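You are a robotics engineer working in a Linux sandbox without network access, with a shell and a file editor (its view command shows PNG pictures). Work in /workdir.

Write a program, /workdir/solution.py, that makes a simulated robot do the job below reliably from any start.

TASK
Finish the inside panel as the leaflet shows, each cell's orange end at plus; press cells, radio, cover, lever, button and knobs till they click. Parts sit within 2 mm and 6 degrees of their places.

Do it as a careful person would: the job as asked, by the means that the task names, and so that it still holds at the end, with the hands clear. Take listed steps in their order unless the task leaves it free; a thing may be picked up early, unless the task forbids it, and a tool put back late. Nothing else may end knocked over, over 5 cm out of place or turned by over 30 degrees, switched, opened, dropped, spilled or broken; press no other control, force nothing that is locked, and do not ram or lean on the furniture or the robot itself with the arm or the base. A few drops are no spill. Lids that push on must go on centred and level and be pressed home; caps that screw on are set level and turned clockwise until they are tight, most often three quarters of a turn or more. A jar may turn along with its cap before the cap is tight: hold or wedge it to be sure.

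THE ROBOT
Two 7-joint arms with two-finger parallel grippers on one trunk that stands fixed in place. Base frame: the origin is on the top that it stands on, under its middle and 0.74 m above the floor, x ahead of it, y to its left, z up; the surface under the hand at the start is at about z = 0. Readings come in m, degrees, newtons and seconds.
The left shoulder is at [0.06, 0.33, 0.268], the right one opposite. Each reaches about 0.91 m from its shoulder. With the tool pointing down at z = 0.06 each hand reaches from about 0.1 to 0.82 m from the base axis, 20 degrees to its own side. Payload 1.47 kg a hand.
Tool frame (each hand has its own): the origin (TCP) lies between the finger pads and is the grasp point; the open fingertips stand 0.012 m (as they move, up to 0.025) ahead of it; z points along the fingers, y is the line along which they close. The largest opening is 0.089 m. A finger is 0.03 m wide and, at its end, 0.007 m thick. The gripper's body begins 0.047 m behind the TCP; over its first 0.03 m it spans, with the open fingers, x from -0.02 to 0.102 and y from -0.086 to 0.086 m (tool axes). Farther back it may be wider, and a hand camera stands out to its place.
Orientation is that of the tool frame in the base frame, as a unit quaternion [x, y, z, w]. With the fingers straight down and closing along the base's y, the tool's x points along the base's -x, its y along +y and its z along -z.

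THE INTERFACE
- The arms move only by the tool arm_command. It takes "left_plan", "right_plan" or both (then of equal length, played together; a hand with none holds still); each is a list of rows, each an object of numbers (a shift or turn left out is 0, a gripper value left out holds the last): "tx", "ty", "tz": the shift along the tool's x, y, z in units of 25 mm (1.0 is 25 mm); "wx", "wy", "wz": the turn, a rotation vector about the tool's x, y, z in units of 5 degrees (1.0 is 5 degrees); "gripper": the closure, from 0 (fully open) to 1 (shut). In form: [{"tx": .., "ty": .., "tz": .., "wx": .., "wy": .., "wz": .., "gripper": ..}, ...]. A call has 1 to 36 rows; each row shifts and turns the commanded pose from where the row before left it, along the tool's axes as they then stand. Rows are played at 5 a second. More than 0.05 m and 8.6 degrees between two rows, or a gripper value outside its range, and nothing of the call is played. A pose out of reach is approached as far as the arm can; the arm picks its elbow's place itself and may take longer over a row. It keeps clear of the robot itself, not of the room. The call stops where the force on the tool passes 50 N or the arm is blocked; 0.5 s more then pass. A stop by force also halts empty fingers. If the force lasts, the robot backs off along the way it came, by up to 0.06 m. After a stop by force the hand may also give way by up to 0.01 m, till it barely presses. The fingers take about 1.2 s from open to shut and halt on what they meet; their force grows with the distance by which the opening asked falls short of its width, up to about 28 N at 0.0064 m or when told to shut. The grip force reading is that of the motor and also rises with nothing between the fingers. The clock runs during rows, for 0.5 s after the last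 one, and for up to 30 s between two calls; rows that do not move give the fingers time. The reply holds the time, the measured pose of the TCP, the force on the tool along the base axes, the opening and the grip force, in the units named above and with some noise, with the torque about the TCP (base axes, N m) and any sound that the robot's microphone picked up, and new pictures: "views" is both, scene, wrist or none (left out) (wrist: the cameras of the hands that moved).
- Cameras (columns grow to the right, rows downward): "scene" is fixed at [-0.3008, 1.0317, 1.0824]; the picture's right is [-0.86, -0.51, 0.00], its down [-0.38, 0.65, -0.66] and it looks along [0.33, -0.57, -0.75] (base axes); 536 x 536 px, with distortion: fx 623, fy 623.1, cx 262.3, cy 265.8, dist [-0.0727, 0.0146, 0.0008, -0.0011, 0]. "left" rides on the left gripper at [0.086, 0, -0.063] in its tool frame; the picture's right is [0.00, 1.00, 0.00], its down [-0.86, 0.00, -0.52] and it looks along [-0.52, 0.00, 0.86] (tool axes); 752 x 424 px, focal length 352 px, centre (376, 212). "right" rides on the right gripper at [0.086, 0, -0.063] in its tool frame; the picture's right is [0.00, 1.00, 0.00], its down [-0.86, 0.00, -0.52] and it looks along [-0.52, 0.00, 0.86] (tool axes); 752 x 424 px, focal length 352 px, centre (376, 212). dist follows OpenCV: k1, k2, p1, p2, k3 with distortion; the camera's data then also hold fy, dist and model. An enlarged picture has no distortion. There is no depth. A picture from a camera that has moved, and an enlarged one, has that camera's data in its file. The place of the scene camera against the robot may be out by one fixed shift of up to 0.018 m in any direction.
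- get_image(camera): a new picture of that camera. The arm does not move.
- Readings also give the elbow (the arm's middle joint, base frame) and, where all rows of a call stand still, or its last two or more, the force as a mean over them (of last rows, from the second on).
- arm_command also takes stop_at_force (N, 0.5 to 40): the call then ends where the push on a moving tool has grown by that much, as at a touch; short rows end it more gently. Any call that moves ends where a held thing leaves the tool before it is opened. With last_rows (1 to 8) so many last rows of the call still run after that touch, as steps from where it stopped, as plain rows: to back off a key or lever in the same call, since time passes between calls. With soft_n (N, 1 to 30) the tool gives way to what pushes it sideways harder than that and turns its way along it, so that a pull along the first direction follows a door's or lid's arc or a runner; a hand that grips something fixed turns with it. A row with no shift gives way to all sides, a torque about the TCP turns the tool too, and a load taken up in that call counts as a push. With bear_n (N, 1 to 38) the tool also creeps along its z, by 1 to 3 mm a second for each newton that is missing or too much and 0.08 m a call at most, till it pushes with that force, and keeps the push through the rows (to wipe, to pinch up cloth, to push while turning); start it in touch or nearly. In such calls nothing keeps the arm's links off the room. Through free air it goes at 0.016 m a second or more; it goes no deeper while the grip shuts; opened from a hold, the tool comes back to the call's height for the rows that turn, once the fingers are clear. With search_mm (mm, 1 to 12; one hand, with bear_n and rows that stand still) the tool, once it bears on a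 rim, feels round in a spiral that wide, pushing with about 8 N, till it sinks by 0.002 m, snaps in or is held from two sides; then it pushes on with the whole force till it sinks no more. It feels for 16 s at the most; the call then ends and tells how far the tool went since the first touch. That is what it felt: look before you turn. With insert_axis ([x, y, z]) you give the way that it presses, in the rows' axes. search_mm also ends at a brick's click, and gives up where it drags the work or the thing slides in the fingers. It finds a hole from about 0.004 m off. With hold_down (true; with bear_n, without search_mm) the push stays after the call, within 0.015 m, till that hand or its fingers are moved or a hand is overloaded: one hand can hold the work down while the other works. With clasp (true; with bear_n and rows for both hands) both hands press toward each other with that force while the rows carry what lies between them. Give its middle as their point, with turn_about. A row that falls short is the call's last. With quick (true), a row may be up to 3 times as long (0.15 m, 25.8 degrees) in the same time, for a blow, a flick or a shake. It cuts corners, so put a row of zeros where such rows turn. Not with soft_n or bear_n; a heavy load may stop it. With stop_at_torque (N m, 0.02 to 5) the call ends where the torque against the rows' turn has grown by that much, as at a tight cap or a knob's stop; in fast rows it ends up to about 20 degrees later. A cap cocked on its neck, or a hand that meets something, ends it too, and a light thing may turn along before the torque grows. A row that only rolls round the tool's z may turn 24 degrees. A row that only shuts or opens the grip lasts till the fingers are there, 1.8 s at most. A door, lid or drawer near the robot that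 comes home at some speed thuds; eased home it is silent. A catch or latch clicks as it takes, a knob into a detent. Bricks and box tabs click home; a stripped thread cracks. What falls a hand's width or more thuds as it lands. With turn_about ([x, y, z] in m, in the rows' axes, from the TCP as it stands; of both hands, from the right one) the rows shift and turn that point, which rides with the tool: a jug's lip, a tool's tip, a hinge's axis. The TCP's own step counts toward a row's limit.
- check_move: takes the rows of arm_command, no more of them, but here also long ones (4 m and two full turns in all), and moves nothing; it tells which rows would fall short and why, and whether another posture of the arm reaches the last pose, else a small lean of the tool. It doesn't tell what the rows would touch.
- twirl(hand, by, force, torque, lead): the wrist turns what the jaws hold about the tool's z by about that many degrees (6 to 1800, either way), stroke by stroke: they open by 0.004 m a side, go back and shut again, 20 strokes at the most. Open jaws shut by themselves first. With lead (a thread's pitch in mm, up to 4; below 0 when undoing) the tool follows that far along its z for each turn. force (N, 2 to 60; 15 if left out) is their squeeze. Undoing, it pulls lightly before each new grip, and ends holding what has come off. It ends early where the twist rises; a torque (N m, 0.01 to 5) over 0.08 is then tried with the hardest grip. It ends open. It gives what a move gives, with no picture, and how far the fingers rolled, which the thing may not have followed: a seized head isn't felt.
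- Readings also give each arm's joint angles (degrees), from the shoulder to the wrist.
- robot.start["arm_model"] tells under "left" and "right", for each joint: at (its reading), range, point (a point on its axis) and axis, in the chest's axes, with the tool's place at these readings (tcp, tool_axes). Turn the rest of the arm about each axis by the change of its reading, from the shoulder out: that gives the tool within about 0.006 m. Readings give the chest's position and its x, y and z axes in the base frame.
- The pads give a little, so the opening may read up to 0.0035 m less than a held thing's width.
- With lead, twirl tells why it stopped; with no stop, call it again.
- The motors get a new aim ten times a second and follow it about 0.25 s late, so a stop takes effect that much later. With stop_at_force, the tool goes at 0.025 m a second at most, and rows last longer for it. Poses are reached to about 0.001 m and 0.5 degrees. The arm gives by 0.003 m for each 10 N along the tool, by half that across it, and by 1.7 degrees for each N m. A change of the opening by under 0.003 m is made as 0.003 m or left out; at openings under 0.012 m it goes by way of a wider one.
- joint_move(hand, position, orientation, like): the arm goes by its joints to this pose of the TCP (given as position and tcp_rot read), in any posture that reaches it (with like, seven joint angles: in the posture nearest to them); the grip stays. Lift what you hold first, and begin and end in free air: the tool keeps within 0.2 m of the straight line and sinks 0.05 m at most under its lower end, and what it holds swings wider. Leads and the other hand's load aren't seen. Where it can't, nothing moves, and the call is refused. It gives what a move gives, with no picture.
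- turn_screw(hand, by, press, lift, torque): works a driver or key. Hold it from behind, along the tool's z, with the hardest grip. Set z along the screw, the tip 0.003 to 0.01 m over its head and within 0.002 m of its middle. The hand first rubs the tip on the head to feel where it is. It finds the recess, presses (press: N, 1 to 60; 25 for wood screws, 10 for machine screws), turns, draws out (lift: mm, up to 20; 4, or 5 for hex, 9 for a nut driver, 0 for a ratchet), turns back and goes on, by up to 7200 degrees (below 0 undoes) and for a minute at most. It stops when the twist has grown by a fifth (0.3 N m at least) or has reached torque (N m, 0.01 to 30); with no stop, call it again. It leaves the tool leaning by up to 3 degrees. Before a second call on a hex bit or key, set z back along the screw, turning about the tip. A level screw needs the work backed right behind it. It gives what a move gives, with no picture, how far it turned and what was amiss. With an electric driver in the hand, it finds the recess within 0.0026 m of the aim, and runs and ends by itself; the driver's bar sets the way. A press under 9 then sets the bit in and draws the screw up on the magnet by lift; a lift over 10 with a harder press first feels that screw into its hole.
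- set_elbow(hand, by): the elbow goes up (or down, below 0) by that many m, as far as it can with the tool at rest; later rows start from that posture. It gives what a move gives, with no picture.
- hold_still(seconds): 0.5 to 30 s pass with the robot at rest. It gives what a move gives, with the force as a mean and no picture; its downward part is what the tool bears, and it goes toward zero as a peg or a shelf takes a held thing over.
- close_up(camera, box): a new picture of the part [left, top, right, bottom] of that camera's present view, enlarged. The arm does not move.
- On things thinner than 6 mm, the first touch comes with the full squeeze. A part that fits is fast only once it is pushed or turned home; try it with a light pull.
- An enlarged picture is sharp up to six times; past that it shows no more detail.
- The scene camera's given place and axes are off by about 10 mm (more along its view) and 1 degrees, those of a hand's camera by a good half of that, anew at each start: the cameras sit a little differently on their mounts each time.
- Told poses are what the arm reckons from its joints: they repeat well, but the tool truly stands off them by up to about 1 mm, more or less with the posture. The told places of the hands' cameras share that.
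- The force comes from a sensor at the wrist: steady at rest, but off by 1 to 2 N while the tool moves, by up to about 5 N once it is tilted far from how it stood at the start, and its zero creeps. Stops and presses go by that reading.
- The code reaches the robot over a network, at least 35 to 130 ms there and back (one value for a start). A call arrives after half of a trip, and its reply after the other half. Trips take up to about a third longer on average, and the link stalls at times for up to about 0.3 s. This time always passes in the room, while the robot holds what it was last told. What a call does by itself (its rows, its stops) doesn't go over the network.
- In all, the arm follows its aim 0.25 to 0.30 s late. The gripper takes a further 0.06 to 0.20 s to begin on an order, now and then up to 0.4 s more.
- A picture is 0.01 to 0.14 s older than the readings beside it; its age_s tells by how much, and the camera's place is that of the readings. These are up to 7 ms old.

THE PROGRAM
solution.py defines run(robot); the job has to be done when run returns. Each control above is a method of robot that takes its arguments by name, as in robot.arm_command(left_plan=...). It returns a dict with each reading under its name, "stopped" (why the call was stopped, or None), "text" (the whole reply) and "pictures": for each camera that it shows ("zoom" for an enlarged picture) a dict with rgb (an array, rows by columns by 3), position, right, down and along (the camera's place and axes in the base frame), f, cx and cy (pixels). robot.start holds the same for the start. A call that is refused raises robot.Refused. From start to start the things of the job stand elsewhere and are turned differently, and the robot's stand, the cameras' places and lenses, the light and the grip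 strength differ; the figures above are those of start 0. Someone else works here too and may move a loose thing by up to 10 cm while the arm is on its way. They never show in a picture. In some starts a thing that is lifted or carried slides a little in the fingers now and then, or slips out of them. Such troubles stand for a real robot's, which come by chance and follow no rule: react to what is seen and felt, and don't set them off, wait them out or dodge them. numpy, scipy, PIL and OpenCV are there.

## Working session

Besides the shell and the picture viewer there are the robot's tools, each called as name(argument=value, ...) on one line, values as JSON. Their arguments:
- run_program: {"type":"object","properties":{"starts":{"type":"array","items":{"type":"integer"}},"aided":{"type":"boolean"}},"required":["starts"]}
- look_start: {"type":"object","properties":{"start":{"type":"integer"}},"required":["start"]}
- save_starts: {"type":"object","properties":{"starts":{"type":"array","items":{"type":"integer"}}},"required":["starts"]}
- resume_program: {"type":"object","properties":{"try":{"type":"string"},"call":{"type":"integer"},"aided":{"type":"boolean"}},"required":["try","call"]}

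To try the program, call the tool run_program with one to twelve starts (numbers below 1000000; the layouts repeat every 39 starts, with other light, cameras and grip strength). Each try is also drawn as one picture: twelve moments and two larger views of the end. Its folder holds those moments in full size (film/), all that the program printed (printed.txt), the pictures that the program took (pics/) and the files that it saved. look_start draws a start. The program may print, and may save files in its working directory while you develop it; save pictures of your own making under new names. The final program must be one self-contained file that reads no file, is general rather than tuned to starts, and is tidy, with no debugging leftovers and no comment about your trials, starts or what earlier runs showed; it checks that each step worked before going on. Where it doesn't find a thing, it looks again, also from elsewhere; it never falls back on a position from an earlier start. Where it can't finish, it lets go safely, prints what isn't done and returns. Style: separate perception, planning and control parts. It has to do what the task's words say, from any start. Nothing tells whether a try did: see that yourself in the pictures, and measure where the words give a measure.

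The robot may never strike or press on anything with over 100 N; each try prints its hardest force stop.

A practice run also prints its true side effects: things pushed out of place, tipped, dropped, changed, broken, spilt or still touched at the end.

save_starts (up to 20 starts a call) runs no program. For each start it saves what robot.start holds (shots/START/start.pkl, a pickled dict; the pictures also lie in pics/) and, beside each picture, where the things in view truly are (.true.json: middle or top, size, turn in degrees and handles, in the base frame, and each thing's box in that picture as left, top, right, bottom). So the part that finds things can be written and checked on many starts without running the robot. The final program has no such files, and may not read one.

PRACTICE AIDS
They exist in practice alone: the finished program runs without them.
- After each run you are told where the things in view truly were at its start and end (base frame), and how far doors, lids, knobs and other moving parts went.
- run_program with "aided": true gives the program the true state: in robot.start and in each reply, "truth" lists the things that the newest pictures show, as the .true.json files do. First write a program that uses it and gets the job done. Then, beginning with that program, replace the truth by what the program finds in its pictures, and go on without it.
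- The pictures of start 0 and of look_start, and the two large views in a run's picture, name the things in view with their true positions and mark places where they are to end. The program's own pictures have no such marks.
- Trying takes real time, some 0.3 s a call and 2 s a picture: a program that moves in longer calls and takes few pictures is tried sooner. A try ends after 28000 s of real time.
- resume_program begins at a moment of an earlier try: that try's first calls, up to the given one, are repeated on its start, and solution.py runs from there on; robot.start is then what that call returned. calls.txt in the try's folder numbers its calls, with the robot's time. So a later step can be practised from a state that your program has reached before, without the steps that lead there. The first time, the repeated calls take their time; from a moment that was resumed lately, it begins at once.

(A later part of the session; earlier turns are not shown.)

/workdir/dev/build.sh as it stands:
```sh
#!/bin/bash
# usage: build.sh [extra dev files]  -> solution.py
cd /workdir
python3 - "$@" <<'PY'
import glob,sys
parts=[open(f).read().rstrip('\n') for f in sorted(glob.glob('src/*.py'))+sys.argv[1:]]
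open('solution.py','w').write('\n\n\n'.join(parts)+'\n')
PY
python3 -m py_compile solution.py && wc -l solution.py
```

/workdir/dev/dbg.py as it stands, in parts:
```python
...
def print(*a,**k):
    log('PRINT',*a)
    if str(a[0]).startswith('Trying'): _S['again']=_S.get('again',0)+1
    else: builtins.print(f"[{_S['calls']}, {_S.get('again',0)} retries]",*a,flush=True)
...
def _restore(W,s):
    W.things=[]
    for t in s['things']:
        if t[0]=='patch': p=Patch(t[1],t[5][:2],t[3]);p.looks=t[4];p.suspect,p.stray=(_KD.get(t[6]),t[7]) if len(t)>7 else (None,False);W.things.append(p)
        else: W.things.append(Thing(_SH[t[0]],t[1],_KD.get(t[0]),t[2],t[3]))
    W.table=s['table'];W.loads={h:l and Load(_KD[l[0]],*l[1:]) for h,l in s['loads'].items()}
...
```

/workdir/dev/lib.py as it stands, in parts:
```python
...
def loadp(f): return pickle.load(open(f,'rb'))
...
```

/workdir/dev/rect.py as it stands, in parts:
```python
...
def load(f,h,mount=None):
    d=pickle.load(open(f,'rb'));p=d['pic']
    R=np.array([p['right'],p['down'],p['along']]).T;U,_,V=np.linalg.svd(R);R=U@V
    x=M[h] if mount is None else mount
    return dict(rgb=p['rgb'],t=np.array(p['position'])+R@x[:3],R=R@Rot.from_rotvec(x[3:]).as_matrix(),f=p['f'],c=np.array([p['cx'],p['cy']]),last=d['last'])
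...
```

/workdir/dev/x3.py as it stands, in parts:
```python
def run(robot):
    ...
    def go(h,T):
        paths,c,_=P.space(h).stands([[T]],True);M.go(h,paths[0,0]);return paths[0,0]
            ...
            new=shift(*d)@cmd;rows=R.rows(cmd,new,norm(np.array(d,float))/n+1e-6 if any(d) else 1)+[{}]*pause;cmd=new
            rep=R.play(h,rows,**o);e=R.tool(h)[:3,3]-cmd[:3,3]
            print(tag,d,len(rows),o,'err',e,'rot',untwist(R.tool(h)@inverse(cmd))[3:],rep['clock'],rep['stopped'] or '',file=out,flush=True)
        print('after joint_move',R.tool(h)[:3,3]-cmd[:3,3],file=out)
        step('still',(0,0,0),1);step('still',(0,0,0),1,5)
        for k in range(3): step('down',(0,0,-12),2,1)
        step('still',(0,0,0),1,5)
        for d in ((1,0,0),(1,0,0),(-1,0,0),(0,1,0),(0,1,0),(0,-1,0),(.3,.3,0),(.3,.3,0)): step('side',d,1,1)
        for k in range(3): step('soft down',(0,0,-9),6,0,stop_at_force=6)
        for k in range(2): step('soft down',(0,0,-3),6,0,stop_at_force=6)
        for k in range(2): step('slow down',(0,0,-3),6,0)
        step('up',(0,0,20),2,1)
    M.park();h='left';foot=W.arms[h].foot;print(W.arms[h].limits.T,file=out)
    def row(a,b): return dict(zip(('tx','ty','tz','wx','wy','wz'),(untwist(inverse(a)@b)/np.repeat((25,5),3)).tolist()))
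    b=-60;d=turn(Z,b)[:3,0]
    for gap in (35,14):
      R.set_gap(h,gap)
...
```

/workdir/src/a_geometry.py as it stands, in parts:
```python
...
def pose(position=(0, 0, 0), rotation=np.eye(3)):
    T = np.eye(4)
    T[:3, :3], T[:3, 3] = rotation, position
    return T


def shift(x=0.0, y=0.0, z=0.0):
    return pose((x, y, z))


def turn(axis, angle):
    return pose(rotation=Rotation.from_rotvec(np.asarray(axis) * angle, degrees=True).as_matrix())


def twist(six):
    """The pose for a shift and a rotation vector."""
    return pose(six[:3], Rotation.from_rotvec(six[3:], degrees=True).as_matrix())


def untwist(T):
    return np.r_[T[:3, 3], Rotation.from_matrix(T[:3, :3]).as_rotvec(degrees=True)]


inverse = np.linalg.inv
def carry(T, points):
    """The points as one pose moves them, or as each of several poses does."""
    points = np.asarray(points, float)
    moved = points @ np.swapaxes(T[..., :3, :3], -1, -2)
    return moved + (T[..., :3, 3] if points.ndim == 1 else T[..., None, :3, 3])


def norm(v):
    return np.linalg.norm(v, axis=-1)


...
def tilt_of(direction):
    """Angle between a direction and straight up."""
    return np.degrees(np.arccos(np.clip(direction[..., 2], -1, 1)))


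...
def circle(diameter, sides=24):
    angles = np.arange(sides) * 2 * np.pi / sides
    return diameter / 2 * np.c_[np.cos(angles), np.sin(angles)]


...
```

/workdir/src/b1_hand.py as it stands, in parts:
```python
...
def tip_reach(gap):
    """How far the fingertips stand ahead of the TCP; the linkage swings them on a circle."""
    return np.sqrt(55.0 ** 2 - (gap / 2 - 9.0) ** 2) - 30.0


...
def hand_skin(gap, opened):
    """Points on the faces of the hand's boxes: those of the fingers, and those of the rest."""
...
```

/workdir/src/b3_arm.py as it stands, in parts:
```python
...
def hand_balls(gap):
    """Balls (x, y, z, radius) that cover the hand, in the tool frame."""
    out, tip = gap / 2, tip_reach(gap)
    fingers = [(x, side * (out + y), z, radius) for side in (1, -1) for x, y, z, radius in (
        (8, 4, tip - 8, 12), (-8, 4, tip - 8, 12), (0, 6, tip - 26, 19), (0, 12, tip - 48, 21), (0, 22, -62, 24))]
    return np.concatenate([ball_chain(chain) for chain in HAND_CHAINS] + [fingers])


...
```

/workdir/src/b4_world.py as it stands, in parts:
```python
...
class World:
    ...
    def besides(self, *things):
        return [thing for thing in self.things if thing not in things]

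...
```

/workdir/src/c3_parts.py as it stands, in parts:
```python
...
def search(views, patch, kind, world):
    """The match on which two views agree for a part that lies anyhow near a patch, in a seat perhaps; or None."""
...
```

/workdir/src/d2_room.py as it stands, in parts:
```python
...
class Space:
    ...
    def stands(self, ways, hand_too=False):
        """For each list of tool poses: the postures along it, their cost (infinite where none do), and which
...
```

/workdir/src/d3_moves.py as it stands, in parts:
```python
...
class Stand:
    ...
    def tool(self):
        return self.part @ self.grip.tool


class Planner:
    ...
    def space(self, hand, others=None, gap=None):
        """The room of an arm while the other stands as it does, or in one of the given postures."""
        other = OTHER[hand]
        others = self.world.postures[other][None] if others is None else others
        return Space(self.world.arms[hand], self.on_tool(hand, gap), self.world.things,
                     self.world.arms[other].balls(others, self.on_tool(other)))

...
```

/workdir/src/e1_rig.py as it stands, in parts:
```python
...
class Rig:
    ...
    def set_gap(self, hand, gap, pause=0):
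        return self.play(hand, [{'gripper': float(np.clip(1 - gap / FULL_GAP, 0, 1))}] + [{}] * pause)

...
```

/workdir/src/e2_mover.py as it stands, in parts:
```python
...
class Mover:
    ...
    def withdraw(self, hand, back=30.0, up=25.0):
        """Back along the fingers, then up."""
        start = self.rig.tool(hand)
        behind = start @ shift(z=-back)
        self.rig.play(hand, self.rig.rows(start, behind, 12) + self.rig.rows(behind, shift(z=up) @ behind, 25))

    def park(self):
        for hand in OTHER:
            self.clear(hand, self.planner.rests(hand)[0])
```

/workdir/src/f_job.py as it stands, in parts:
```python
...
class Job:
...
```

```bash
cd /workdir; cut -c1-130 runs/027_start2/out.txt | sed 's/stop_at_force/f/; s/the arm would meet//' 
```

```text
after joint_move [0.8 0.7 0.2]
still (0, 0, 0) 1 {} err [-0.1  0.4  0.1] rot [-0.   -0.11  0.23] 17.7 
still (0, 0, 0) 6 {} err [-0.1  0.3  0.1] rot [-0.   -0.11  0.23] 19.6 
down (0, 0, -12) 3 {} err [-0.1 -0.1 -0.4] rot [-0.   -0.11  0.23] 20.8 
down (0, 0, -12) 3 {} err [-0.4 -0.1  0.2] rot [-0.   -0.11  0.23] 22.1 
down (0, 0, -12) 3 {} err [-0.3 -0.   0.4] rot [-0.   -0.11  0.23] 23.4 
still (0, 0, 0) 6 {} err [-0.2 -0.   0.3] rot [-0.   -0.11  0.23] 25.3 
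side (1, 0, 0) 2 {} err [ 0.1 -0.1  0.3] rot [-0.   -0.11  0.11] 26.4 
side (1, 0, 0) 2 {} err [ 0.6 -0.2  0.4] rot [-0.   -0.11  0.11] 27.4 
side (-1, 0, 0) 2 {} err [ 0.3 -0.   0.2] rot [-0.   -0.11  0.23] 28.5 
side (0, 1, 0) 2 {} err [ 0.4  0.5 -0. ] rot [-0.   -0.11  0.23] 29.6 
side (0, 1, 0) 2 {} err [-0.6  0.2  0.1] rot [-0.   -0.11  0.23] 30.7 
side (0, -1, 0) 2 {} err [0.2 0.1 0.1] rot [-0.   -0.11  0.11] 31.8 
side (0.3, 0.3, 0) 2 {} err [-0.1 -0.1  0.1] rot [-0.   -0.11  0.23] 32.8 
side (0.3, 0.3, 0) 2 {} err [-0.4 -0.4  0.1] rot [-0.   -0.11  0.23] 33.9 
soft down (0, 0, -9) 6 {'f': 6} err [-0.3 -0.1 -0.1] rot [-0.   -0.11  0.23] 35.8 
soft down (0, 0, -9) 6 {'f': 6} err [-0.   0.2 -0.3] rot [-0.   -0.11  0.23] 37.7 
soft down (0, 0, -9) 6 {'f': 6} err [-0.2 -0.1 -0. ] rot [-0.   -0.11  0.23] 39.6 
soft down (0, 0, -3) 6 {'f': 6} err [-0.2 -0.3 -0.1] rot [-0.   -0.11  0.11] 41.4 
soft down (0, 0, -3) 6 {'f': 6} err [-0.3 -0.1 -0.4] rot [-0.   -0.11  0.11] 43.6 
slow down (0, 0, -3) 6 {} err [-0.  -0.2  0.1] rot [-0.   -0.11  0.11] 45.5 
slow down (0, 0, -3) 6 {} err [-0.5 -0.1 -0.3] rot [-0.   -0.11  0.11] 47.4 
up (0, 0, 20) 3 {} err [-0.3 -0.2 -0. ] rot [-0.   -0.23  0.23] 48.6 
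after joint_move [-0.7 -0.2 -0. ]
still (0, 0, 0) 1 {} err [-0.6 -0.3  0.1] rot [-0.16 -0.   -0.  ] 56.1 
still (0, 0, 0) 6 {} err [-0.6 -0.3  0.1] rot [-0.16 -0.   -0.  ] 58.0 
down (0, 0, -12) 3 {} err [ 0.5 -0.3 -0.3] rot [-0.16 -0.   -0.  ] 59.3 
down (0, 0, -12) 3 {} err [ 0.2 -0.2 -0.3] rot [-0.16 -0.   -0.  ] 60.5 
down (0, 0, -12) 3 {} err [ 0.2 -0.5  0.1] rot [-0.16 -0.   -0.  ] 61.8 
still (0, 0, 0) 6 {} err [ 0.2 -0.4  0.3] rot [-0.16 -0.   -0.  ] 63.7 
side (1, 0, 0) 2 {} err [-0.3  0.3  0.5] rot [-0.16 -0.   -0.  ] 64.8 
side (1, 0, 0) 2 {} err [0.2 0.3 0.3] rot [-0.16 -0.   -0.  ] 65.9 
side (-1, 0, 0) 2 {} err [-0.4 -0.  -0. ] rot [-0.16 -0.   -0.  ] 67.0 
side (0, 1, 0) 2 {} err [ 0.5 -0.  -0.1] rot [-0.16 -0.   -0.  ] 68.0 
side (0, 1, 0) 2 {} err [-0.1 -0.2 -0.1] rot [-0.16 -0.   -0.  ] 69.1 
side (0, -1, 0) 2 {} err [ 0.7  0.1 -0.3] rot [-0.16 -0.   -0.  ] 70.2 
side (0.3, 0.3, 0) 2 {} err [ 0.3 -0.2 -0.3] rot [-0.16 -0.   -0.  ] 71.3 
side (0.3, 0.3, 0) 2 {} err [-0.1 -0.4 -0.3] rot [-0.16 -0.   -0.  ] 72.3 
soft down (0, 0, -9) 6 {'f': 6} err [-0.  -0.4  0.3] rot [-0.16 -0.   -0.  ] 74.3 
soft down (0, 0, -9) 6 {'f': 6} err [-0.  -0.5 -0.2] rot [-0.16 -0.   -0.  ] 76.2 
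soft down (0, 0, -9) 6 {'f': 6} err [-0.  -0.4 -0.6] rot [-0.16 -0.   -0.  ] 78.0 
soft down (0, 0, -3) 6 {'f': 6} err [ 0.1 -0.  -0.5] rot [-0.16 -0.   -0.  ] 80.0 
soft down (0, 0, -3) 6 {'f': 6} err [-0.1 -0.   0.4] rot [-0.16 -0.   -0.  ] 81.8 
slow down (0, 0, -3) 6 {} err [0.1 0.1 0.4] rot [-0.16 -0.   -0.  ] 83.7 
slow down (0, 0, -3) 6 {} err [-0.3 -0.  -0.1] rot [-0.16 -0.   -0.  ] 85.6 
up (0, 0, 20) 3 {} err [ 0.2 -0.1  0.2] rot [-0.08 -0.08 -0.  ] 86.9 
after joint_move [ 0.16  0.95 -1.53]
still (0, 0, 0) 1 {} err [-0.04  0.25 -0.13] rot [ 0.    0.11 -0.12] 97.0 
still (0, 0, 0) 6 {} err [-0.24  0.25 -0.23] rot [ 0.   -0.01 -0.12] 98.8 
down (0, 0, -12) 3 {} err [-0.04  0.35  7.67] rot [-0.11 -0.01 -0.12] 99.9 
down (0, 0, -12) 3 {} err [-0.04  0.35 19.67] rot [-0.11 -0.01 -0.12] 100.8 
down (0, 0, -12) 3 {} err [-0.04  0.35 31.67] rot [-0.11 -0.01 -0.12] 101.7 
still (0, 0, 0) 6 {} err [-0.04  0.35 31.67] rot [-0.11 -0.01 -0.12] 103.5 
side (1, 0, 0) 2 {} err [-0.44 -0.65 31.47] rot [ 0.   -0.01 -0.12] 104.6 
side (1, 0, 0) 2 {} err [-0.74  0.15 31.67] rot [ 0.   -0.01 -0.12] 105.7 
side (-1, 0, 0) 2 {} err [ 0.26  0.15 31.67] rot [ 0.   -0.01 -0.12] 106.8 
side (0, 1, 0) 2 {} err [-0.64 -0.15 31.67] rot [ 0.   -0.01 -0.12] 107.8 
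side (0, 1, 0) 2 {} err [-0.74  0.15 31.47] rot [ 0.   -0.01 -0.12] 108.9 
side (0, -1, 0) 2 {} err [-0.64 -0.25 31.57] rot [ 0.   -0.01 -0.12] 110.0 
side (0.3, 0.3, 0) 2 {} err [-0.14  0.35 31.37] rot [ 0.   -0.01 -0.12] 111.2 
side (0.3, 0.3, 0) 2 {} err [-0.44  0.05 31.37] rot [ 0.   -0.01 -0.12] 112.2 
soft down (0, 0, -9) 6 {'f': 6} err [-0.44  0.05 40.37] rot [ 0.   -0.01 -0.12] 114.2 
soft down (0, 0, -9) 6 {'f': 6} err [-0.34  0.05 49.27] rot [-0.11 -0.69 -0.12] 116.0 
soft down (0, 0, -9) 6 {'f': 6} err [-0.34  0.05 58.27] rot [-0.11 -0.69 -0.12] 117.9 
soft down (0, 0, -3) 6 {'f': 6} err [-0.54  0.15 60.87] rot [-0.11 -0.69 -0.12] 119.8 
soft down (0, 0, -3) 6 {'f': 6} err [-0.54  0.15 63.87] rot [-0.11 -0.69 -0.12] 121.7 
slow down (0, 0, -3) 6 {} err [-0.54  0.15 66.87] rot [-0.11 -0.69 -0.12] 123.6 
slow down (0, 0, -3) 6 {} err [-0.54 -0.15 69.07] rot [-0.11 -1.38 -0.12] 125.4 
up (0, 0, 20) 3 {} err [-0.44  0.05 65.97] rot [ 0.   -1.38 -0.12] 126.5 
[[-175. -116. -175.   -3. -175.  -95. -175.]
 [ 175.  118.  175.  181.  175.  178.  175.]]
35 15 0 0 row 27 r 100  the robot's body
35 15 0 25 row 25 r 108  the robot's body
35 15 0 -25 row 25 r 110  the robot's body
35 15 0 50 row 21 r 124  the robot's body
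35 15 0 -50 row 22 r 120  the robot's body
35 15 180 0 row 17 r 141  the robot's body
35 15 180 25 row 19 r 133  the robot's body
35 15 180 -25 row 18 r 138  the robot's body
35 15 180 50 row 22 r 120  the robot's body
35 15 180 -50 row 18 r 138 joint 4, 7 at its end (1 is at the shoulder)
35 30 0 0 row 32 r 81  the robot's body
35 30 0 25 row 30 r 87  the robot's body
35 30 0 -25 row 33 r 77  the robot's body
35 30 0 50 row 28 r 97  the robot's body
35 30 0 -50 row 30 r 91  the robot's body
no posture 35 30 180 0
35 30 180 25 row 27 r 102  the robot's body
35 30 180 -25 row 26 r 104  the robot's body
35 30 180 50 row 28 r 97  the robot's body
35 30 180 -50 row 28 r 99  the robot's body
35 38 0 0 row 33 r 79  the robot's body
35 38 0 25 row 30 r 88  the robot's body
35 38 0 -25 row 33 r 78  the robot's body
35 38 0 50 row 29 r 95  the robot's body
35 38 0 -50 row 31 r 87  the robot's body
no posture 35 38 180 0
35 38 180 25 row 30 r 89  the robot's body
35 38 180 -25 row 30 r 87  the robot's body
35 38 180 50 row 29 r 95  the robot's body
35 38 180 -50 row 30 r 88  the robot's body
35 45 0 0 row 34 r 71  the robot's body
35 45 0 25 row 31 r 84  the robot's body
35 45 0 -25 row 34 r 74  the robot's body
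35 45 0 50 row 29 r 94  the robot's body
35 45 0 -50 row 31 r 83  the robot's body
no posture 35 45 180 0
35 45 180 25 row 31 r 84  the robot's body
35 45 180 -25 row 32 r 79 joint 1 at its end (1 is at the shoulder)
35 45 180 50 row 29 r 93  the robot's body
35 45 180 -50 row 31 r 85  the robot's body
35 55 0 0 row 35 r 69  the robot's body
35 55 0 25 row 32 r 80  the robot's body
35 55 0 -25 row 35 r 69  the robot's body
35 55 0 50 row 30 r 90  the robot's body
35 55 0 -50 row 23 r 116  the robot's body
no posture 35 55 180 0
35 55 180 25 row 32 r 79  the robot's body
35 55 180 -25 row 35 r 69  the robot's body
35 55 180 50 row 29 r 91  the robot's body
35 55 180 -50 row 24 r 112  the robot's body
14 30 0 0 row 32 r 80  the robot's body
no posture 14 30 180 0
14 45 0 0 row 34 r 72  the robot's body
no posture 14 45 180 0
14 55 0 0 row 35 r 68  the robot's body
no posture 14 55 180 0
```

```bash
cd /workdir; cat > dev/t_col.py <<'EOF'
exec(open('/workdir/dev/lib.py').read())
W=World(loadp('shots/2/start.pkl'))
own=[r for r in loadp('runs/027_start2/recs.pkl') if 'body' in r['why'] and r['k']>2]
oth=[r for r in loadp(glob.glob('runs/020*/recs.pkl')[0]) if r['kind']=='other' and r['k']>2 and 'body' in r['why']]
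foot=W.arms['left'].foot;print(foot)
for name,recs in(('own',own),('other',oth[:25])):
  for r in recs:
    g=float(r['gap']);T=r['T'];P=carry(T,np.concatenate(hand_skin(g,g)));rad=norm(P[:,:2]-foot[:2]);k=rad.argmin();loc=carry(inverse(T),P[k])
    B=hand_balls(g);C=carry(T,B[:,:3]);rb=norm(C[:,:2]-foot[:2])-B[:,3];j=rb.argmin()
    low=P[:,2]<25
    print(name,round(g),r.get('tilt',round(tilt_of(-T[:3,2]))),r.get('roll',''),r.get('off',''),'skin r',round(rad[k]),'z',round(P[k,2]),loc.round(),'| ball',round(rb[j]),B[j].round(),'low',round(rad[low].min()) if low.any() else '')
EOF
OMP_NUM_THREADS=1 python3 dev/t_col.py | cut -c1-130
```

```text
[ 60. 330.   0.]
own 35 15 0 0 skin r 72 z 129 [-58.  -6. -84.] | ball 64 [ -42.    0. -103.   28.] low 87
own 35 15 0 25 skin r 75 z 129 [-58. -18. -84.] | ball 73 [ -42.    0. -103.   28.] low 85
own 35 15 0 -25 skin r 77 z 129 [-58.  18. -84.] | ball 75 [ -42.    0. -103.   28.] low 87
own 35 15 0 50 skin r 84 z 124 [-38. -50. -85.] | ball 90 [  2. -35. -72.  32.] low 96
own 35 15 0 -50 skin r 81 z 124 [-38.  50. -85.] | ball 87 [  2.  35. -72.  32.] low 92
own 35 15 180 0 skin r 55 z 121 [112.  -5. -62.] | ball 51 [ 92.   0. -82.  29.] low 127
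own 35 15 180 25 skin r 53 z 121 [112.  16. -62.] | ball 53 [ 92.   0. -82.  29.] low 110
own 35 15 180 -25 skin r 58 z 121 [112. -16. -62.] | ball 57 [ 92.   0. -82.  29.] low 115
own 35 15 180 50 skin r 76 z 119 [102.  16. -62.] | ball 64 [ 92.   0. -82.  29.] low 92
own 35 30 0 0 skin r 70 z 18 [-16.  18.  23.] | ball 69 [-8. 22. 16. 12.] low 70
own 35 30 0 25 skin r 67 z 18 [-16. -24.  23.] | ball 65 [ -8. -22.  16.  12.] low 67
own 35 30 0 -25 skin r 57 z 18 [-16.  24.  23.] | ball 56 [-8. 22. 16. 12.] low 57
own 35 30 0 50 skin r 70 z 18 [-16. -25.  23.] | ball 67 [ -8. -22.  16.  12.] low 70
own 35 30 0 -50 skin r 64 z 18 [-16.  24.  23.] | ball 62 [-8. 22. 16. 12.] low 64
own 35 30 180 25 skin r 47 z 140 [112.  16. -62.] | ball 50 [ 92.   0. -82.  29.] low 81
own 35 30 180 -25 skin r 49 z 140 [112. -16. -62.] | ball 52 [ 92.   0. -82.  29.] low 83
own 35 30 180 50 skin r 59 z 140 [112.  16. -62.] | ball 54 [ 92.   0. -82.  29.] low 70
own 35 30 180 -50 skin r 61 z 140 [112. -16. -62.] | ball 55 [ 92.   0. -82.  29.] low 72
own 35 38 0 0 skin r 69 z 20 [-16.  17.  23.] | ball 69 [-8. 22. 16. 12.] low 69
own 35 38 0 25 skin r 69 z 20 [-16. -24.  23.] | ball 68 [ -8. -22.  16.  12.] low 69
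own 35 38 0 -25 skin r 59 z 20 [-16.  24.  23.] | ball 58 [-8. 22. 16. 12.] low 59
own 35 38 0 50 skin r 69 z 20 [-16. -24.  23.] | ball 67 [ -8. -22.  16.  12.] low 69
own 35 38 0 -50 skin r 61 z 20 [-16.  25.  23.] | ball 59 [-8. 22. 16. 12.] low 61
own 35 38 180 25 skin r 50 z 146 [112.  16. -62.] | ball 54 [ 92.   0. -82.  29.] low 70
own 35 38 180 -25 skin r 48 z 146 [112. -16. -62.] | ball 52 [ 92.   0. -82.  29.] low 68
own 35 38 180 50 skin r 62 z 146 [112.  16. -62.] | ball 62 [ 92.   0. -82.  29.] low 69
own 35 38 180 -50 skin r 56 z 146 [112. -16. -62.] | ball 55 [ 92.   0. -82.  29.] low 62
own 35 45 0 0 skin r 63 z 21 [-16.  17.  23.] | ball 62 [-8. 22. 16. 12.] low 63
own 35 45 0 25 skin r 67 z 21 [-16. -24.  23.] | ball 65 [ -8. -22.  16.  12.] low 67
own 35 45 0 -25 skin r 57 z 21 [-16.  24.  23.] | ball 56 [-8. 22. 16. 12.] low 57
own 35 45 0 50 skin r 69 z 21 [-16. -24.  23.] | ball 67 [ -8. -22.  16.  12.] low 69
own 35 45 0 -50 skin r 58 z 21 [-16.  25.  23.] | ball 56 [-8. 22. 16. 12.] low 58
own 35 45 180 25 skin r 61 z 149 [112.  16. -62.] | ball 64 [ 92.   0. -82.  29.] low 67
own 35 45 180 50 skin r 68 z 21 [16. 24. 23.] | ball 66 [ 8. 22. 16. 12.] low 68
own 35 45 180 -50 skin r 60 z 21 [ 16. -24.  23.] | ball 58 [  8. -22.  16.  12.] low 60
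own 35 55 0 0 skin r 63 z 23 [-16.  18.  23.] | ball 62 [-8. 22. 16. 12.] low 63
own 35 55 0 25 skin r 65 z 23 [-16. -24.  23.] | ball 63 [ -8. -22.  16.  12.] low 65
own 35 55 0 -25 skin r 55 z 23 [-16.  24.  23.] | ball 53 [-8. 22. 16. 12.] low 55
own 35 55 0 50 skin r 67 z 23 [-16. -24.  23.] | ball 64 [ -8. -22.  16.  12.] low 67
own 35 55 0 -50 skin r 92 z 23 [-16.  25.  23.] | ball 90 [-8. 22. 16. 12.] low 92
own 35 55 180 25 skin r 64 z 23 [16. 24. 23.] | ball 63 [ 8. 22. 16. 12.] low 64
own 35 55 180 -25 skin r 55 z 23 [ 16. -24.  23.] | ball 53 [  8. -22.  16.  12.] low 55
own 35 55 180 50 skin r 68 z 23 [16. 24. 23.] | ball 65 [ 8. 22. 16. 12.] low 68
own 35 55 180 -50 skin r 88 z 23 [ 16. -25.  23.] | ball 86 [  8. -22.  16.  12.] low 88
own 14 30 0 0 skin r 67 z 18 [-16.   7.  24.] | ball 66 [-8. 11. 17. 12.] low 67
own 14 45 0 0 skin r 62 z 21 [-16.   7.  24.] | ball 61 [-8. 11. 17. 12.] low 62
own 14 55 0 0 skin r 60 z 23 [-16.   7.  24.] | ball 59 [-8. 11. 17. 12.] low 60
other 12 30   skin r 62 z 24 [-16. -13.  24.] | ball 59 [ -8. -10.  17.  12.] low 62
other 12 60   skin r 78 z 27 [-16.   6.  24.] | ball 76 [-8. 10. 17. 12.] low 78
other 12 45   skin r 66 z 28 [-8. 20. 18.] | ball 62 [-8. 10. 17. 12.] low 66
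other 12 45   skin r 75 z 31 [ -8. -20.  18.] | ball 72 [ -8. -10.  17.  12.] low 76
other 12 30   skin r 69 z 23 [-16. -13.  24.] | ball 68 [ -8. -10.  17.  12.] low 69
other 12 45   skin r 66 z 38 [  3. -20.  18.] | ball 62 [  8. -10.  17.  12.] low 71
other 12 60   skin r 64 z 27 [-16.   9.  24.] | ball 62 [-8. 10. 17. 12.] low 65
other 12 60   skin r 59 z 13 [16. -6. 24.] | ball 56 [  8. -10.  17.  12.] low 59
other 12 45   skin r 71 z 18 [-14.  13.  25.] | ball 68 [-8. 10. 17. 12.] low 71
other 12 45   skin r 82 z 27 [-14. -13.  25.] | ball 78 [ -8. -10.  17.  12.] low 85
other 12 45   skin r 70 z 18 [-16.  -9.  24.] | ball 68 [ -8. -10.  17.  12.] low 70
other 12 30   skin r 71 z 28 [-16. -13.  24.] | ball 70 [ -8. -10.  17.  12.] low 75
other 12 30   skin r 83 z 93 [-24.  50. -47.] | ball 77 [  2.  35. -72.  32.] low 94
other 12 30   skin r 59 z 15 [-16. -13.  24.] | ball 58 [ -8. -10.  17.  12.] low 59
other 12 60   skin r 59 z 15 [ -2. -13.  25.] | ball 56 [ -8. -10.  17.  12.] low 59
other 12 60   skin r 67 z 18 [-16.  13.  24.] | ball 65 [-8. 10. 17. 12.] low 67
other 12 30   skin r 70 z 16 [-16. -11.  24.] | ball 68 [ -8. -10.  17.  12.] low 70
other 12 30   skin r 79 z 22 [ 8. 20. 18.] | ball 75 [ 8. 10. 17. 12.] low 79
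other 12 30   skin r 69 z 24 [-16.   6.  24.] | ball 68 [-8. 10. 17. 12.] low 69
other 12 30   skin r 71 z 22 [-16.  13.  24.] | ball 70 [-8. 10. 17. 12.] low 71
other 12 30   skin r 88 z 93 [ -4. -50. -47.] | ball 80 [  2. -35. -72.  32.] low 90
other 12 30   skin r 58 z 17 [-16.   6.  24.] | ball 56 [-8. 10. 17. 12.] low 58
other 12 60   skin r 77 z 31 [-14.  13.  25.] | ball 74 [-8. 10. 17. 12.] low 78
other 12 60   skin r 74 z 31 [16. 13. 24.] | ball 72 [ 8. 10. 17. 12.] low 74
other 12 60   skin r 77 z 26 [-13. -13.  25.] | ball 74 [ -8. -10.  17.  12.] low 77
```

```bash
cd /workdir; cat >> dev/t_col.py <<'EOF'
im=np.full((700,1400,3),255,np.uint8)
st=loadp('runs/026_start78/s0375.pkl')
for name,recs,col in(('own',own,(255,0,0)),('other',oth,(0,140,0))):
  for r in recs:
    g=float(r['gap']);P=carry(r['T'],np.concatenate(hand_skin(g,g)))-foot
    for p in P[P[:,2]<60]: cv2.circle(im,(int(350+p[0]*3),int(350-p[1]*3)),1,col,-1)
    for p in P: cv2.circle(im,(int(750+norm(p[:2])*3),int(690-p[2]*3)),1,col,-1)
T=shift(24.8,245.9,0)@twist(np.array([-2.8,-4.8,30.6,-76.4,132.3,20.5]));print(T)
d=loadp(glob.glob('runs/026_start78/v0382*.pkl')[0]);T=d['tool'].copy();T[:3,3]=(17.4,232,50.1);print(T)
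P=carry(T,np.concatenate(hand_skin(34.,34.)))-foot
for p in P[P[:,2]<60]: cv2.circle(im,(int(350+p[0]*3),int(350-p[1]*3)),1,(0,0,255),-1)
for p in P: cv2.circle(im,(int(750+norm(p[:2])*3),int(690-p[2]*3)),1,(0,0,255),-1)
cv2.circle(im,(350,350),63*3,(0,0,0),1);cv2.circle(im,(350,350),48*3,(0,0,0),1);cv2.line(im,(750+48*3,0),(750+48*3,700),(0,0,0))
cv2.imwrite('dev/m1.png',cv2.resize(im,None,fx=.7,fy=.7,interpolation=cv2.INTER_AREA))
EOF
OMP_NUM_THREADS=1 python3 dev/t_col.py | tail -4
```

```text
[[ -0.41  -0.88   0.24  17.4 ]
 [ -0.76   0.48   0.44 232.  ]
 [ -0.5    0.    -0.86  50.1 ]
 [  0.     0.     0.     1.  ]]
```

View /workdir/dev/m1.png

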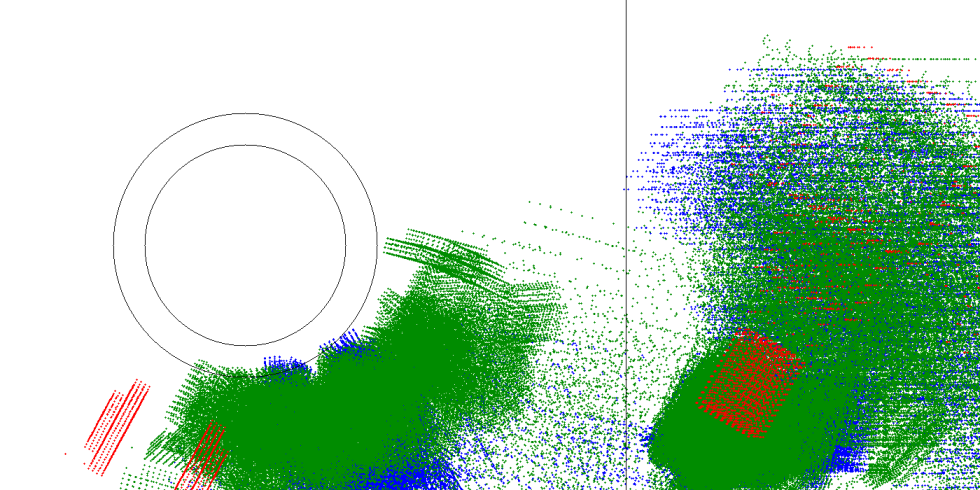

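```bash
cd /workdir; cat > dev/x4.py <<'EOF'
def run(robot):
    import pickle,re,time
    RES='/workdir/runs/026_start78/s0375.pkl'
    robot.start.update({k:v for k,v in pickle.load(open('/workdir/shots/0/start.pkl','rb')).items() if k not in robot.start})
    job=Job(robot);W,R,P,M=job.world,job.rig,job.planner,job.mover
    _restore(W,pickle.load(open(RES,'rb')));W.things=W.besides(*[p for p in W.patches if p.pose[0,3]<60 and p.pose[1,3]>200])
    out=open('out.txt','w');h='left';print(W.postures,file=out)
    def row(a,b): return dict(zip(('tx','ty','tz','wx','wy','wz'),(untwist(inverse(a)@b)/np.repeat((25,5),3)).tolist()))
    def chk(h,Ts):
        t=robot.check_move(**{h+'_plan':[row(a,c) for a,c in zip(Ts,Ts[1:])]})['text'];return re.sub(r'short: row [\d, ]+','',t)
    T=R.tool(h);print(chk(h,[T@shift(z=3*k) for k in range(14)]),file=out)
    M.withdraw(h,30,80);recs=[]
    for h in ('left','right'):
      M.park();foot=W.arms['left'].foot;R.set_gap(h,28)
      for b in (-113,-135) if h=='left' else (-113,):
       d=turn(Z,b)[:3,0]
       for tilt in (25,35):
        for roll in (0,180):
          for off in (-25,0,20,40,60,80):
            if roll and off in(-25,0,20): continue
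            Rm=turn(Z,b+off)@turn(Y,tilt)@turn(Z,roll)@turn(X,180)
            T0=shift(*(foot+d*150+Z*9))@Rm@shift(z=-tip_reach(28))
            try:
                paths,c,_=P.space(h).stands([[shift(z=100)@T0]],True)
                if not np.isfinite(c[0]): print('no posture',h,b,tilt,roll,off,file=out);continue
                M.go(h,paths[0,0])
            except Setback as e: print(h,b,tilt,roll,off,e,file=out);continue
            Ts=[R.tool(h),T0]+[shift(*(-d*3*k))@T0 for k in range(1,35)]
            t=chk(h,Ts);m=re.search(r'\(row (\d+): ([^;]*); short by ([\d.]+)',t)
            if m:
                k=int(m.group(1));T=shift(*(d*float(m.group(3))*1000))@Ts[k]
                recs.append(dict(hand=h,gap=28,tilt=tilt,roll=roll,off=off,k=k,T=T,why=m.group(2),postures=dict(W.postures)))
                print(h,b,tilt,roll,off,'row',k,'r',round(norm(carry(T,(0,0,tip_reach(28)))[:2]-foot[:2])),m.group(2),file=out,flush=True)
            pickle.dump(recs,open('recs.pkl','wb'))
EOF
dev/build.sh dev/dbg.py dev/x4.py
```

```text
2570 solution.py
```

resume_program(try="026_start78", call=383)

```text
start 78: the program ran to its end; ended at 995 s after 87 calls; force stops 0; side effects: none; picture: runs/028_start78/film.png
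truly, at the start (base frame, m): cell carrier middle [0.352, 0.03, 0.011], turned -75.0 degrees; return spring cassette middle [0.327, 0.156, 0.009], turned 177.0 degrees; lever spindle middle [0.091, 0.589, 0.025], turned -96.0 degrees; radio module middle [0.373, 0.336, 0.005], turned 11.0 degrees; alkaline cell middle [0.097, -0.002, 0.012], turned -83.0 degrees; alkaline cell middle [0.103, -0.049, 0.012], turned 97.0 degrees; alkaline cell middle [0.109, -0.097, 0.012], turned 97.0 degrees; alkaline cell middle [0.114, -0.145, 0.012], turned -83.0 degrees; cell cover middle [0.474, -0.198, 0.009], turned 94.0 degrees; paddle lever middle [0.371, 0.57, 0.01], turned 160.0 degrees; lever button middle [0.025, 0.247, 0.007], turned 122.0 degrees; thumb turn knob middle [0.341, 0.437, 0.013], turned -135.0 degrees; privacy turn knob middle [0.299, 0.25, 0.013], turned 165.0 degrees; inside panel leaflet middle [0.547, 0.148, 0.133], turned -95.0 degrees; foam block middle [0.82, -0.11, 0.13]; inside panel housing middle [0.22, 0.2, 0.022], turned -90.0 degrees
truly, at the end (base frame, m): cell carrier middle [0.22, 0.09, 0.03], turned -90.0 degrees; return spring cassette middle [0.22, 0.213, 0.034], turned -90.0 degrees; radio module middle [0.22, 0.161, 0.033], turned -90.0 degrees; cell cover middle [0.22, 0.091, 0.044], turned 90.0 degrees; paddle lever middle [0.22, 0.187, 0.059], turned -89.0 degrees; lever button middle [0.025, 0.247, 0.007], turned 122.0 degrees; thumb turn knob middle [0.341, 0.437, 0.013], turned -135.0 degrees; privacy turn knob middle [0.299, 0.25, 0.013], turned 165.0 degrees; inside panel housing middle [0.22, 0.201, 0.022], turned -90.0 degrees; cell board middle [0.105, -0.073, 0.005], turned -83.0 degrees; lever parts board middle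 [0.118, 0.511, 0.013], turned -96.0 degrees
the arm would meet the robot's body
[26, 0 retries] left -113 35 180 80 row 15 r 112 the arm would meet the robot's body
[26, 0 retries] no posture left -135 25 0 -25
[26, 0 retries] no posture left -135 25 0 0
[26, 0 retries] no posture left -135 25 0 20
[28, 0 retries] left -135 25 0 40 row 20 r 98 the arm would meet the robot's body
[29, 0 retries] left -135 25 0 60 row 17 r 105 the arm would meet the robot's body
[30, 0 retries] left -135 25 0 80 row 11 r 123 the arm would meet the robot's body
[32, 0 retries] left -135 25 180 40 row 14 r 117 the arm would meet the robot's body
[33, 0 retries] left -135 25 180 60 row 17 r 107 the arm would meet the robot's body
[34, 0 retries] left -135 25 180 80 row 11 r 123 the arm would meet the robot's body
[34, 0 retries] no posture left -135 35 0 -25
[34, 0 retries] no posture left -135 35 0 0
[34, 0 retries] no posture left -135 35 0 20
[34, 0 retries] no posture left -135 35 0 40
[36, 0 retries] left -135 35 0 60 row 19 r 100 the arm would meet the robot's body
[37, 0 retries] left -135 35 0 80 row 16 r 108 the arm would meet the robot's body
[37, 0 retries] no posture left -135 35 180 40
[39, 0 retries] left -135 35 180 60 row 19 r 101 the arm would meet the robot's body
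[40, 0 retries] left -135 35 180 80 row 16 r 110 the arm would meet the robot's body
[43, 0 retries] no posture right -113 25 0 -25
[43, 0 retries] no posture right -113 25 0 0
[46, 0 retries] right -113 25 0 20 row 1 r 156 the arm would meet the robot's body
[46, 0 retries] right -113 25 0 40 no free way for the right arm
[48, 0 retries] right -113 25 0 60 row 21 r 95 the arm would meet the robot's body
[49, 0 retries] right -113 25 0 80 row 13 r 119 the arm would meet the robot's body
[49, 0 retries] no posture right -113 25 180 40
[51, 0 retries] right -113 25 180 60 row 20 r 99 the arm would meet the robot's body
[52, 0 retries] right -113 25 180 80 row 13 r 119 the arm would meet the robot's body
[52, 0 retries] no posture right -113 35 0 -25
[52, 0 retries] no posture right -113 35 0 0
[52, 0 retries] no posture right -113 35 0 20
[52, 0 retries] right -113 35 0 40 no free way for the right arm
[52, 0 retries] right -113 35 0 60 no free way for the right arm
[52, 0 retries] right -113 35 0 80 no free way for the right arm
[55, 0 retries] right -113 35 180 40 row 20 r 99 the arm would meet the robot's body
[55, 0 retries] right -113 35 180 60 no free way for the right arm
[55, 0 retries] right -113 35 180 80 no free way for the right arm
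```

```bash
cd /workdir; head -c 1700 runs/028_start78/printed.txt | cut -c1-200 | sed 's/, 0 retries//; s/the arm would meet//'; cat > dev/t_col2.py <<'EOF'
exec(open('/workdir/dev/lib.py').read())
W=World(loadp('shots/2/start.pkl'));foot=W.arms['left'].foot
new=[r for r in loadp('runs/028_start78/recs.pkl') if 'body' in r['why'] and r['k']>2]
own=[r for r in loadp('runs/027_start2/recs.pkl') if 'body' in r['why'] and r['k']>2]
oth=[r for r in loadp(glob.glob('runs/020*/recs.pkl')[0]) if r['kind']=='other' and r['k']>2 and 'body' in r['why']]
im=np.full((620,800,3),255,np.uint8)
for recs,col in((own,(255,0,0)),(oth,(0,140,0)),(new,(0,0,255))):
  for r in recs:
    g=float(r['gap']);P=carry(r['T'],np.concatenate(hand_skin(g,g)))-foot
    for p in P[P[:,2]<45]: cv2.circle(im,(int(450+p[0]*3),int(200-p[1]*3)),1,col,-1)
cv2.circle(im,(450,200),63*3,(0,0,0),1);cv2.circle(im,(450,200),48*3,(0,0,0),1)
cv2.imwrite('dev/m1.png',im)
EOF
OMP_NUM_THREADS=1 python3 dev/t_col2.py
```

```text
[0] {'left': array([112.9, -27.7,   3.5, 173. ,   0.3,  64.1,  -3. ]), 'right': array([-81.1,  -8. ,  -3.5, 108. ,  -0.6,  64. ,   0.5])}
[0] left hand would fall (row 6:  the robot's body; short by 0.003 m and 0.0 degrees; no clear posture reaches the last pose from here; it does with the tool turned by [-5
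[7] left -113 25 0 -25 row 21 r 94  the robot's body
[8] left -113 25 0 0 row 24 r 85  the robot's body
[10] left -113 25 0 20 row 26 r 81  the robot's body
[11] left -113 25 0 40 row 24 r 86  the robot's body
[12] left -113 25 0 60 row 21 r 95  the robot's body
[13] left -113 25 0 80 row 13 r 119  the robot's body
[14] left -113 25 180 40 row 14 r 115  the robot's body
[16] left -113 25 180 60 row 19 r 99  the robot's body
[17] left -113 25 180 80 row 13 r 119  the robot's body
[17] no posture left -113 35 0 -25
[17] no posture left -113 35 0 0
[17] no posture left -113 35 0 20
[19] left -113 35 0 40 row 25 r 82  the robot's body
[21] left -113 35 0 60 row 23 r 88  the robot's body
[22] left -113 35 0 80 row 15 r 112  the robot's body
[24] left -113 35 180 40 row 20 r 98  the robot's body
[25] left -113 35 180 60 row 21 r 93  the robot's body
[26, 0 retri
```

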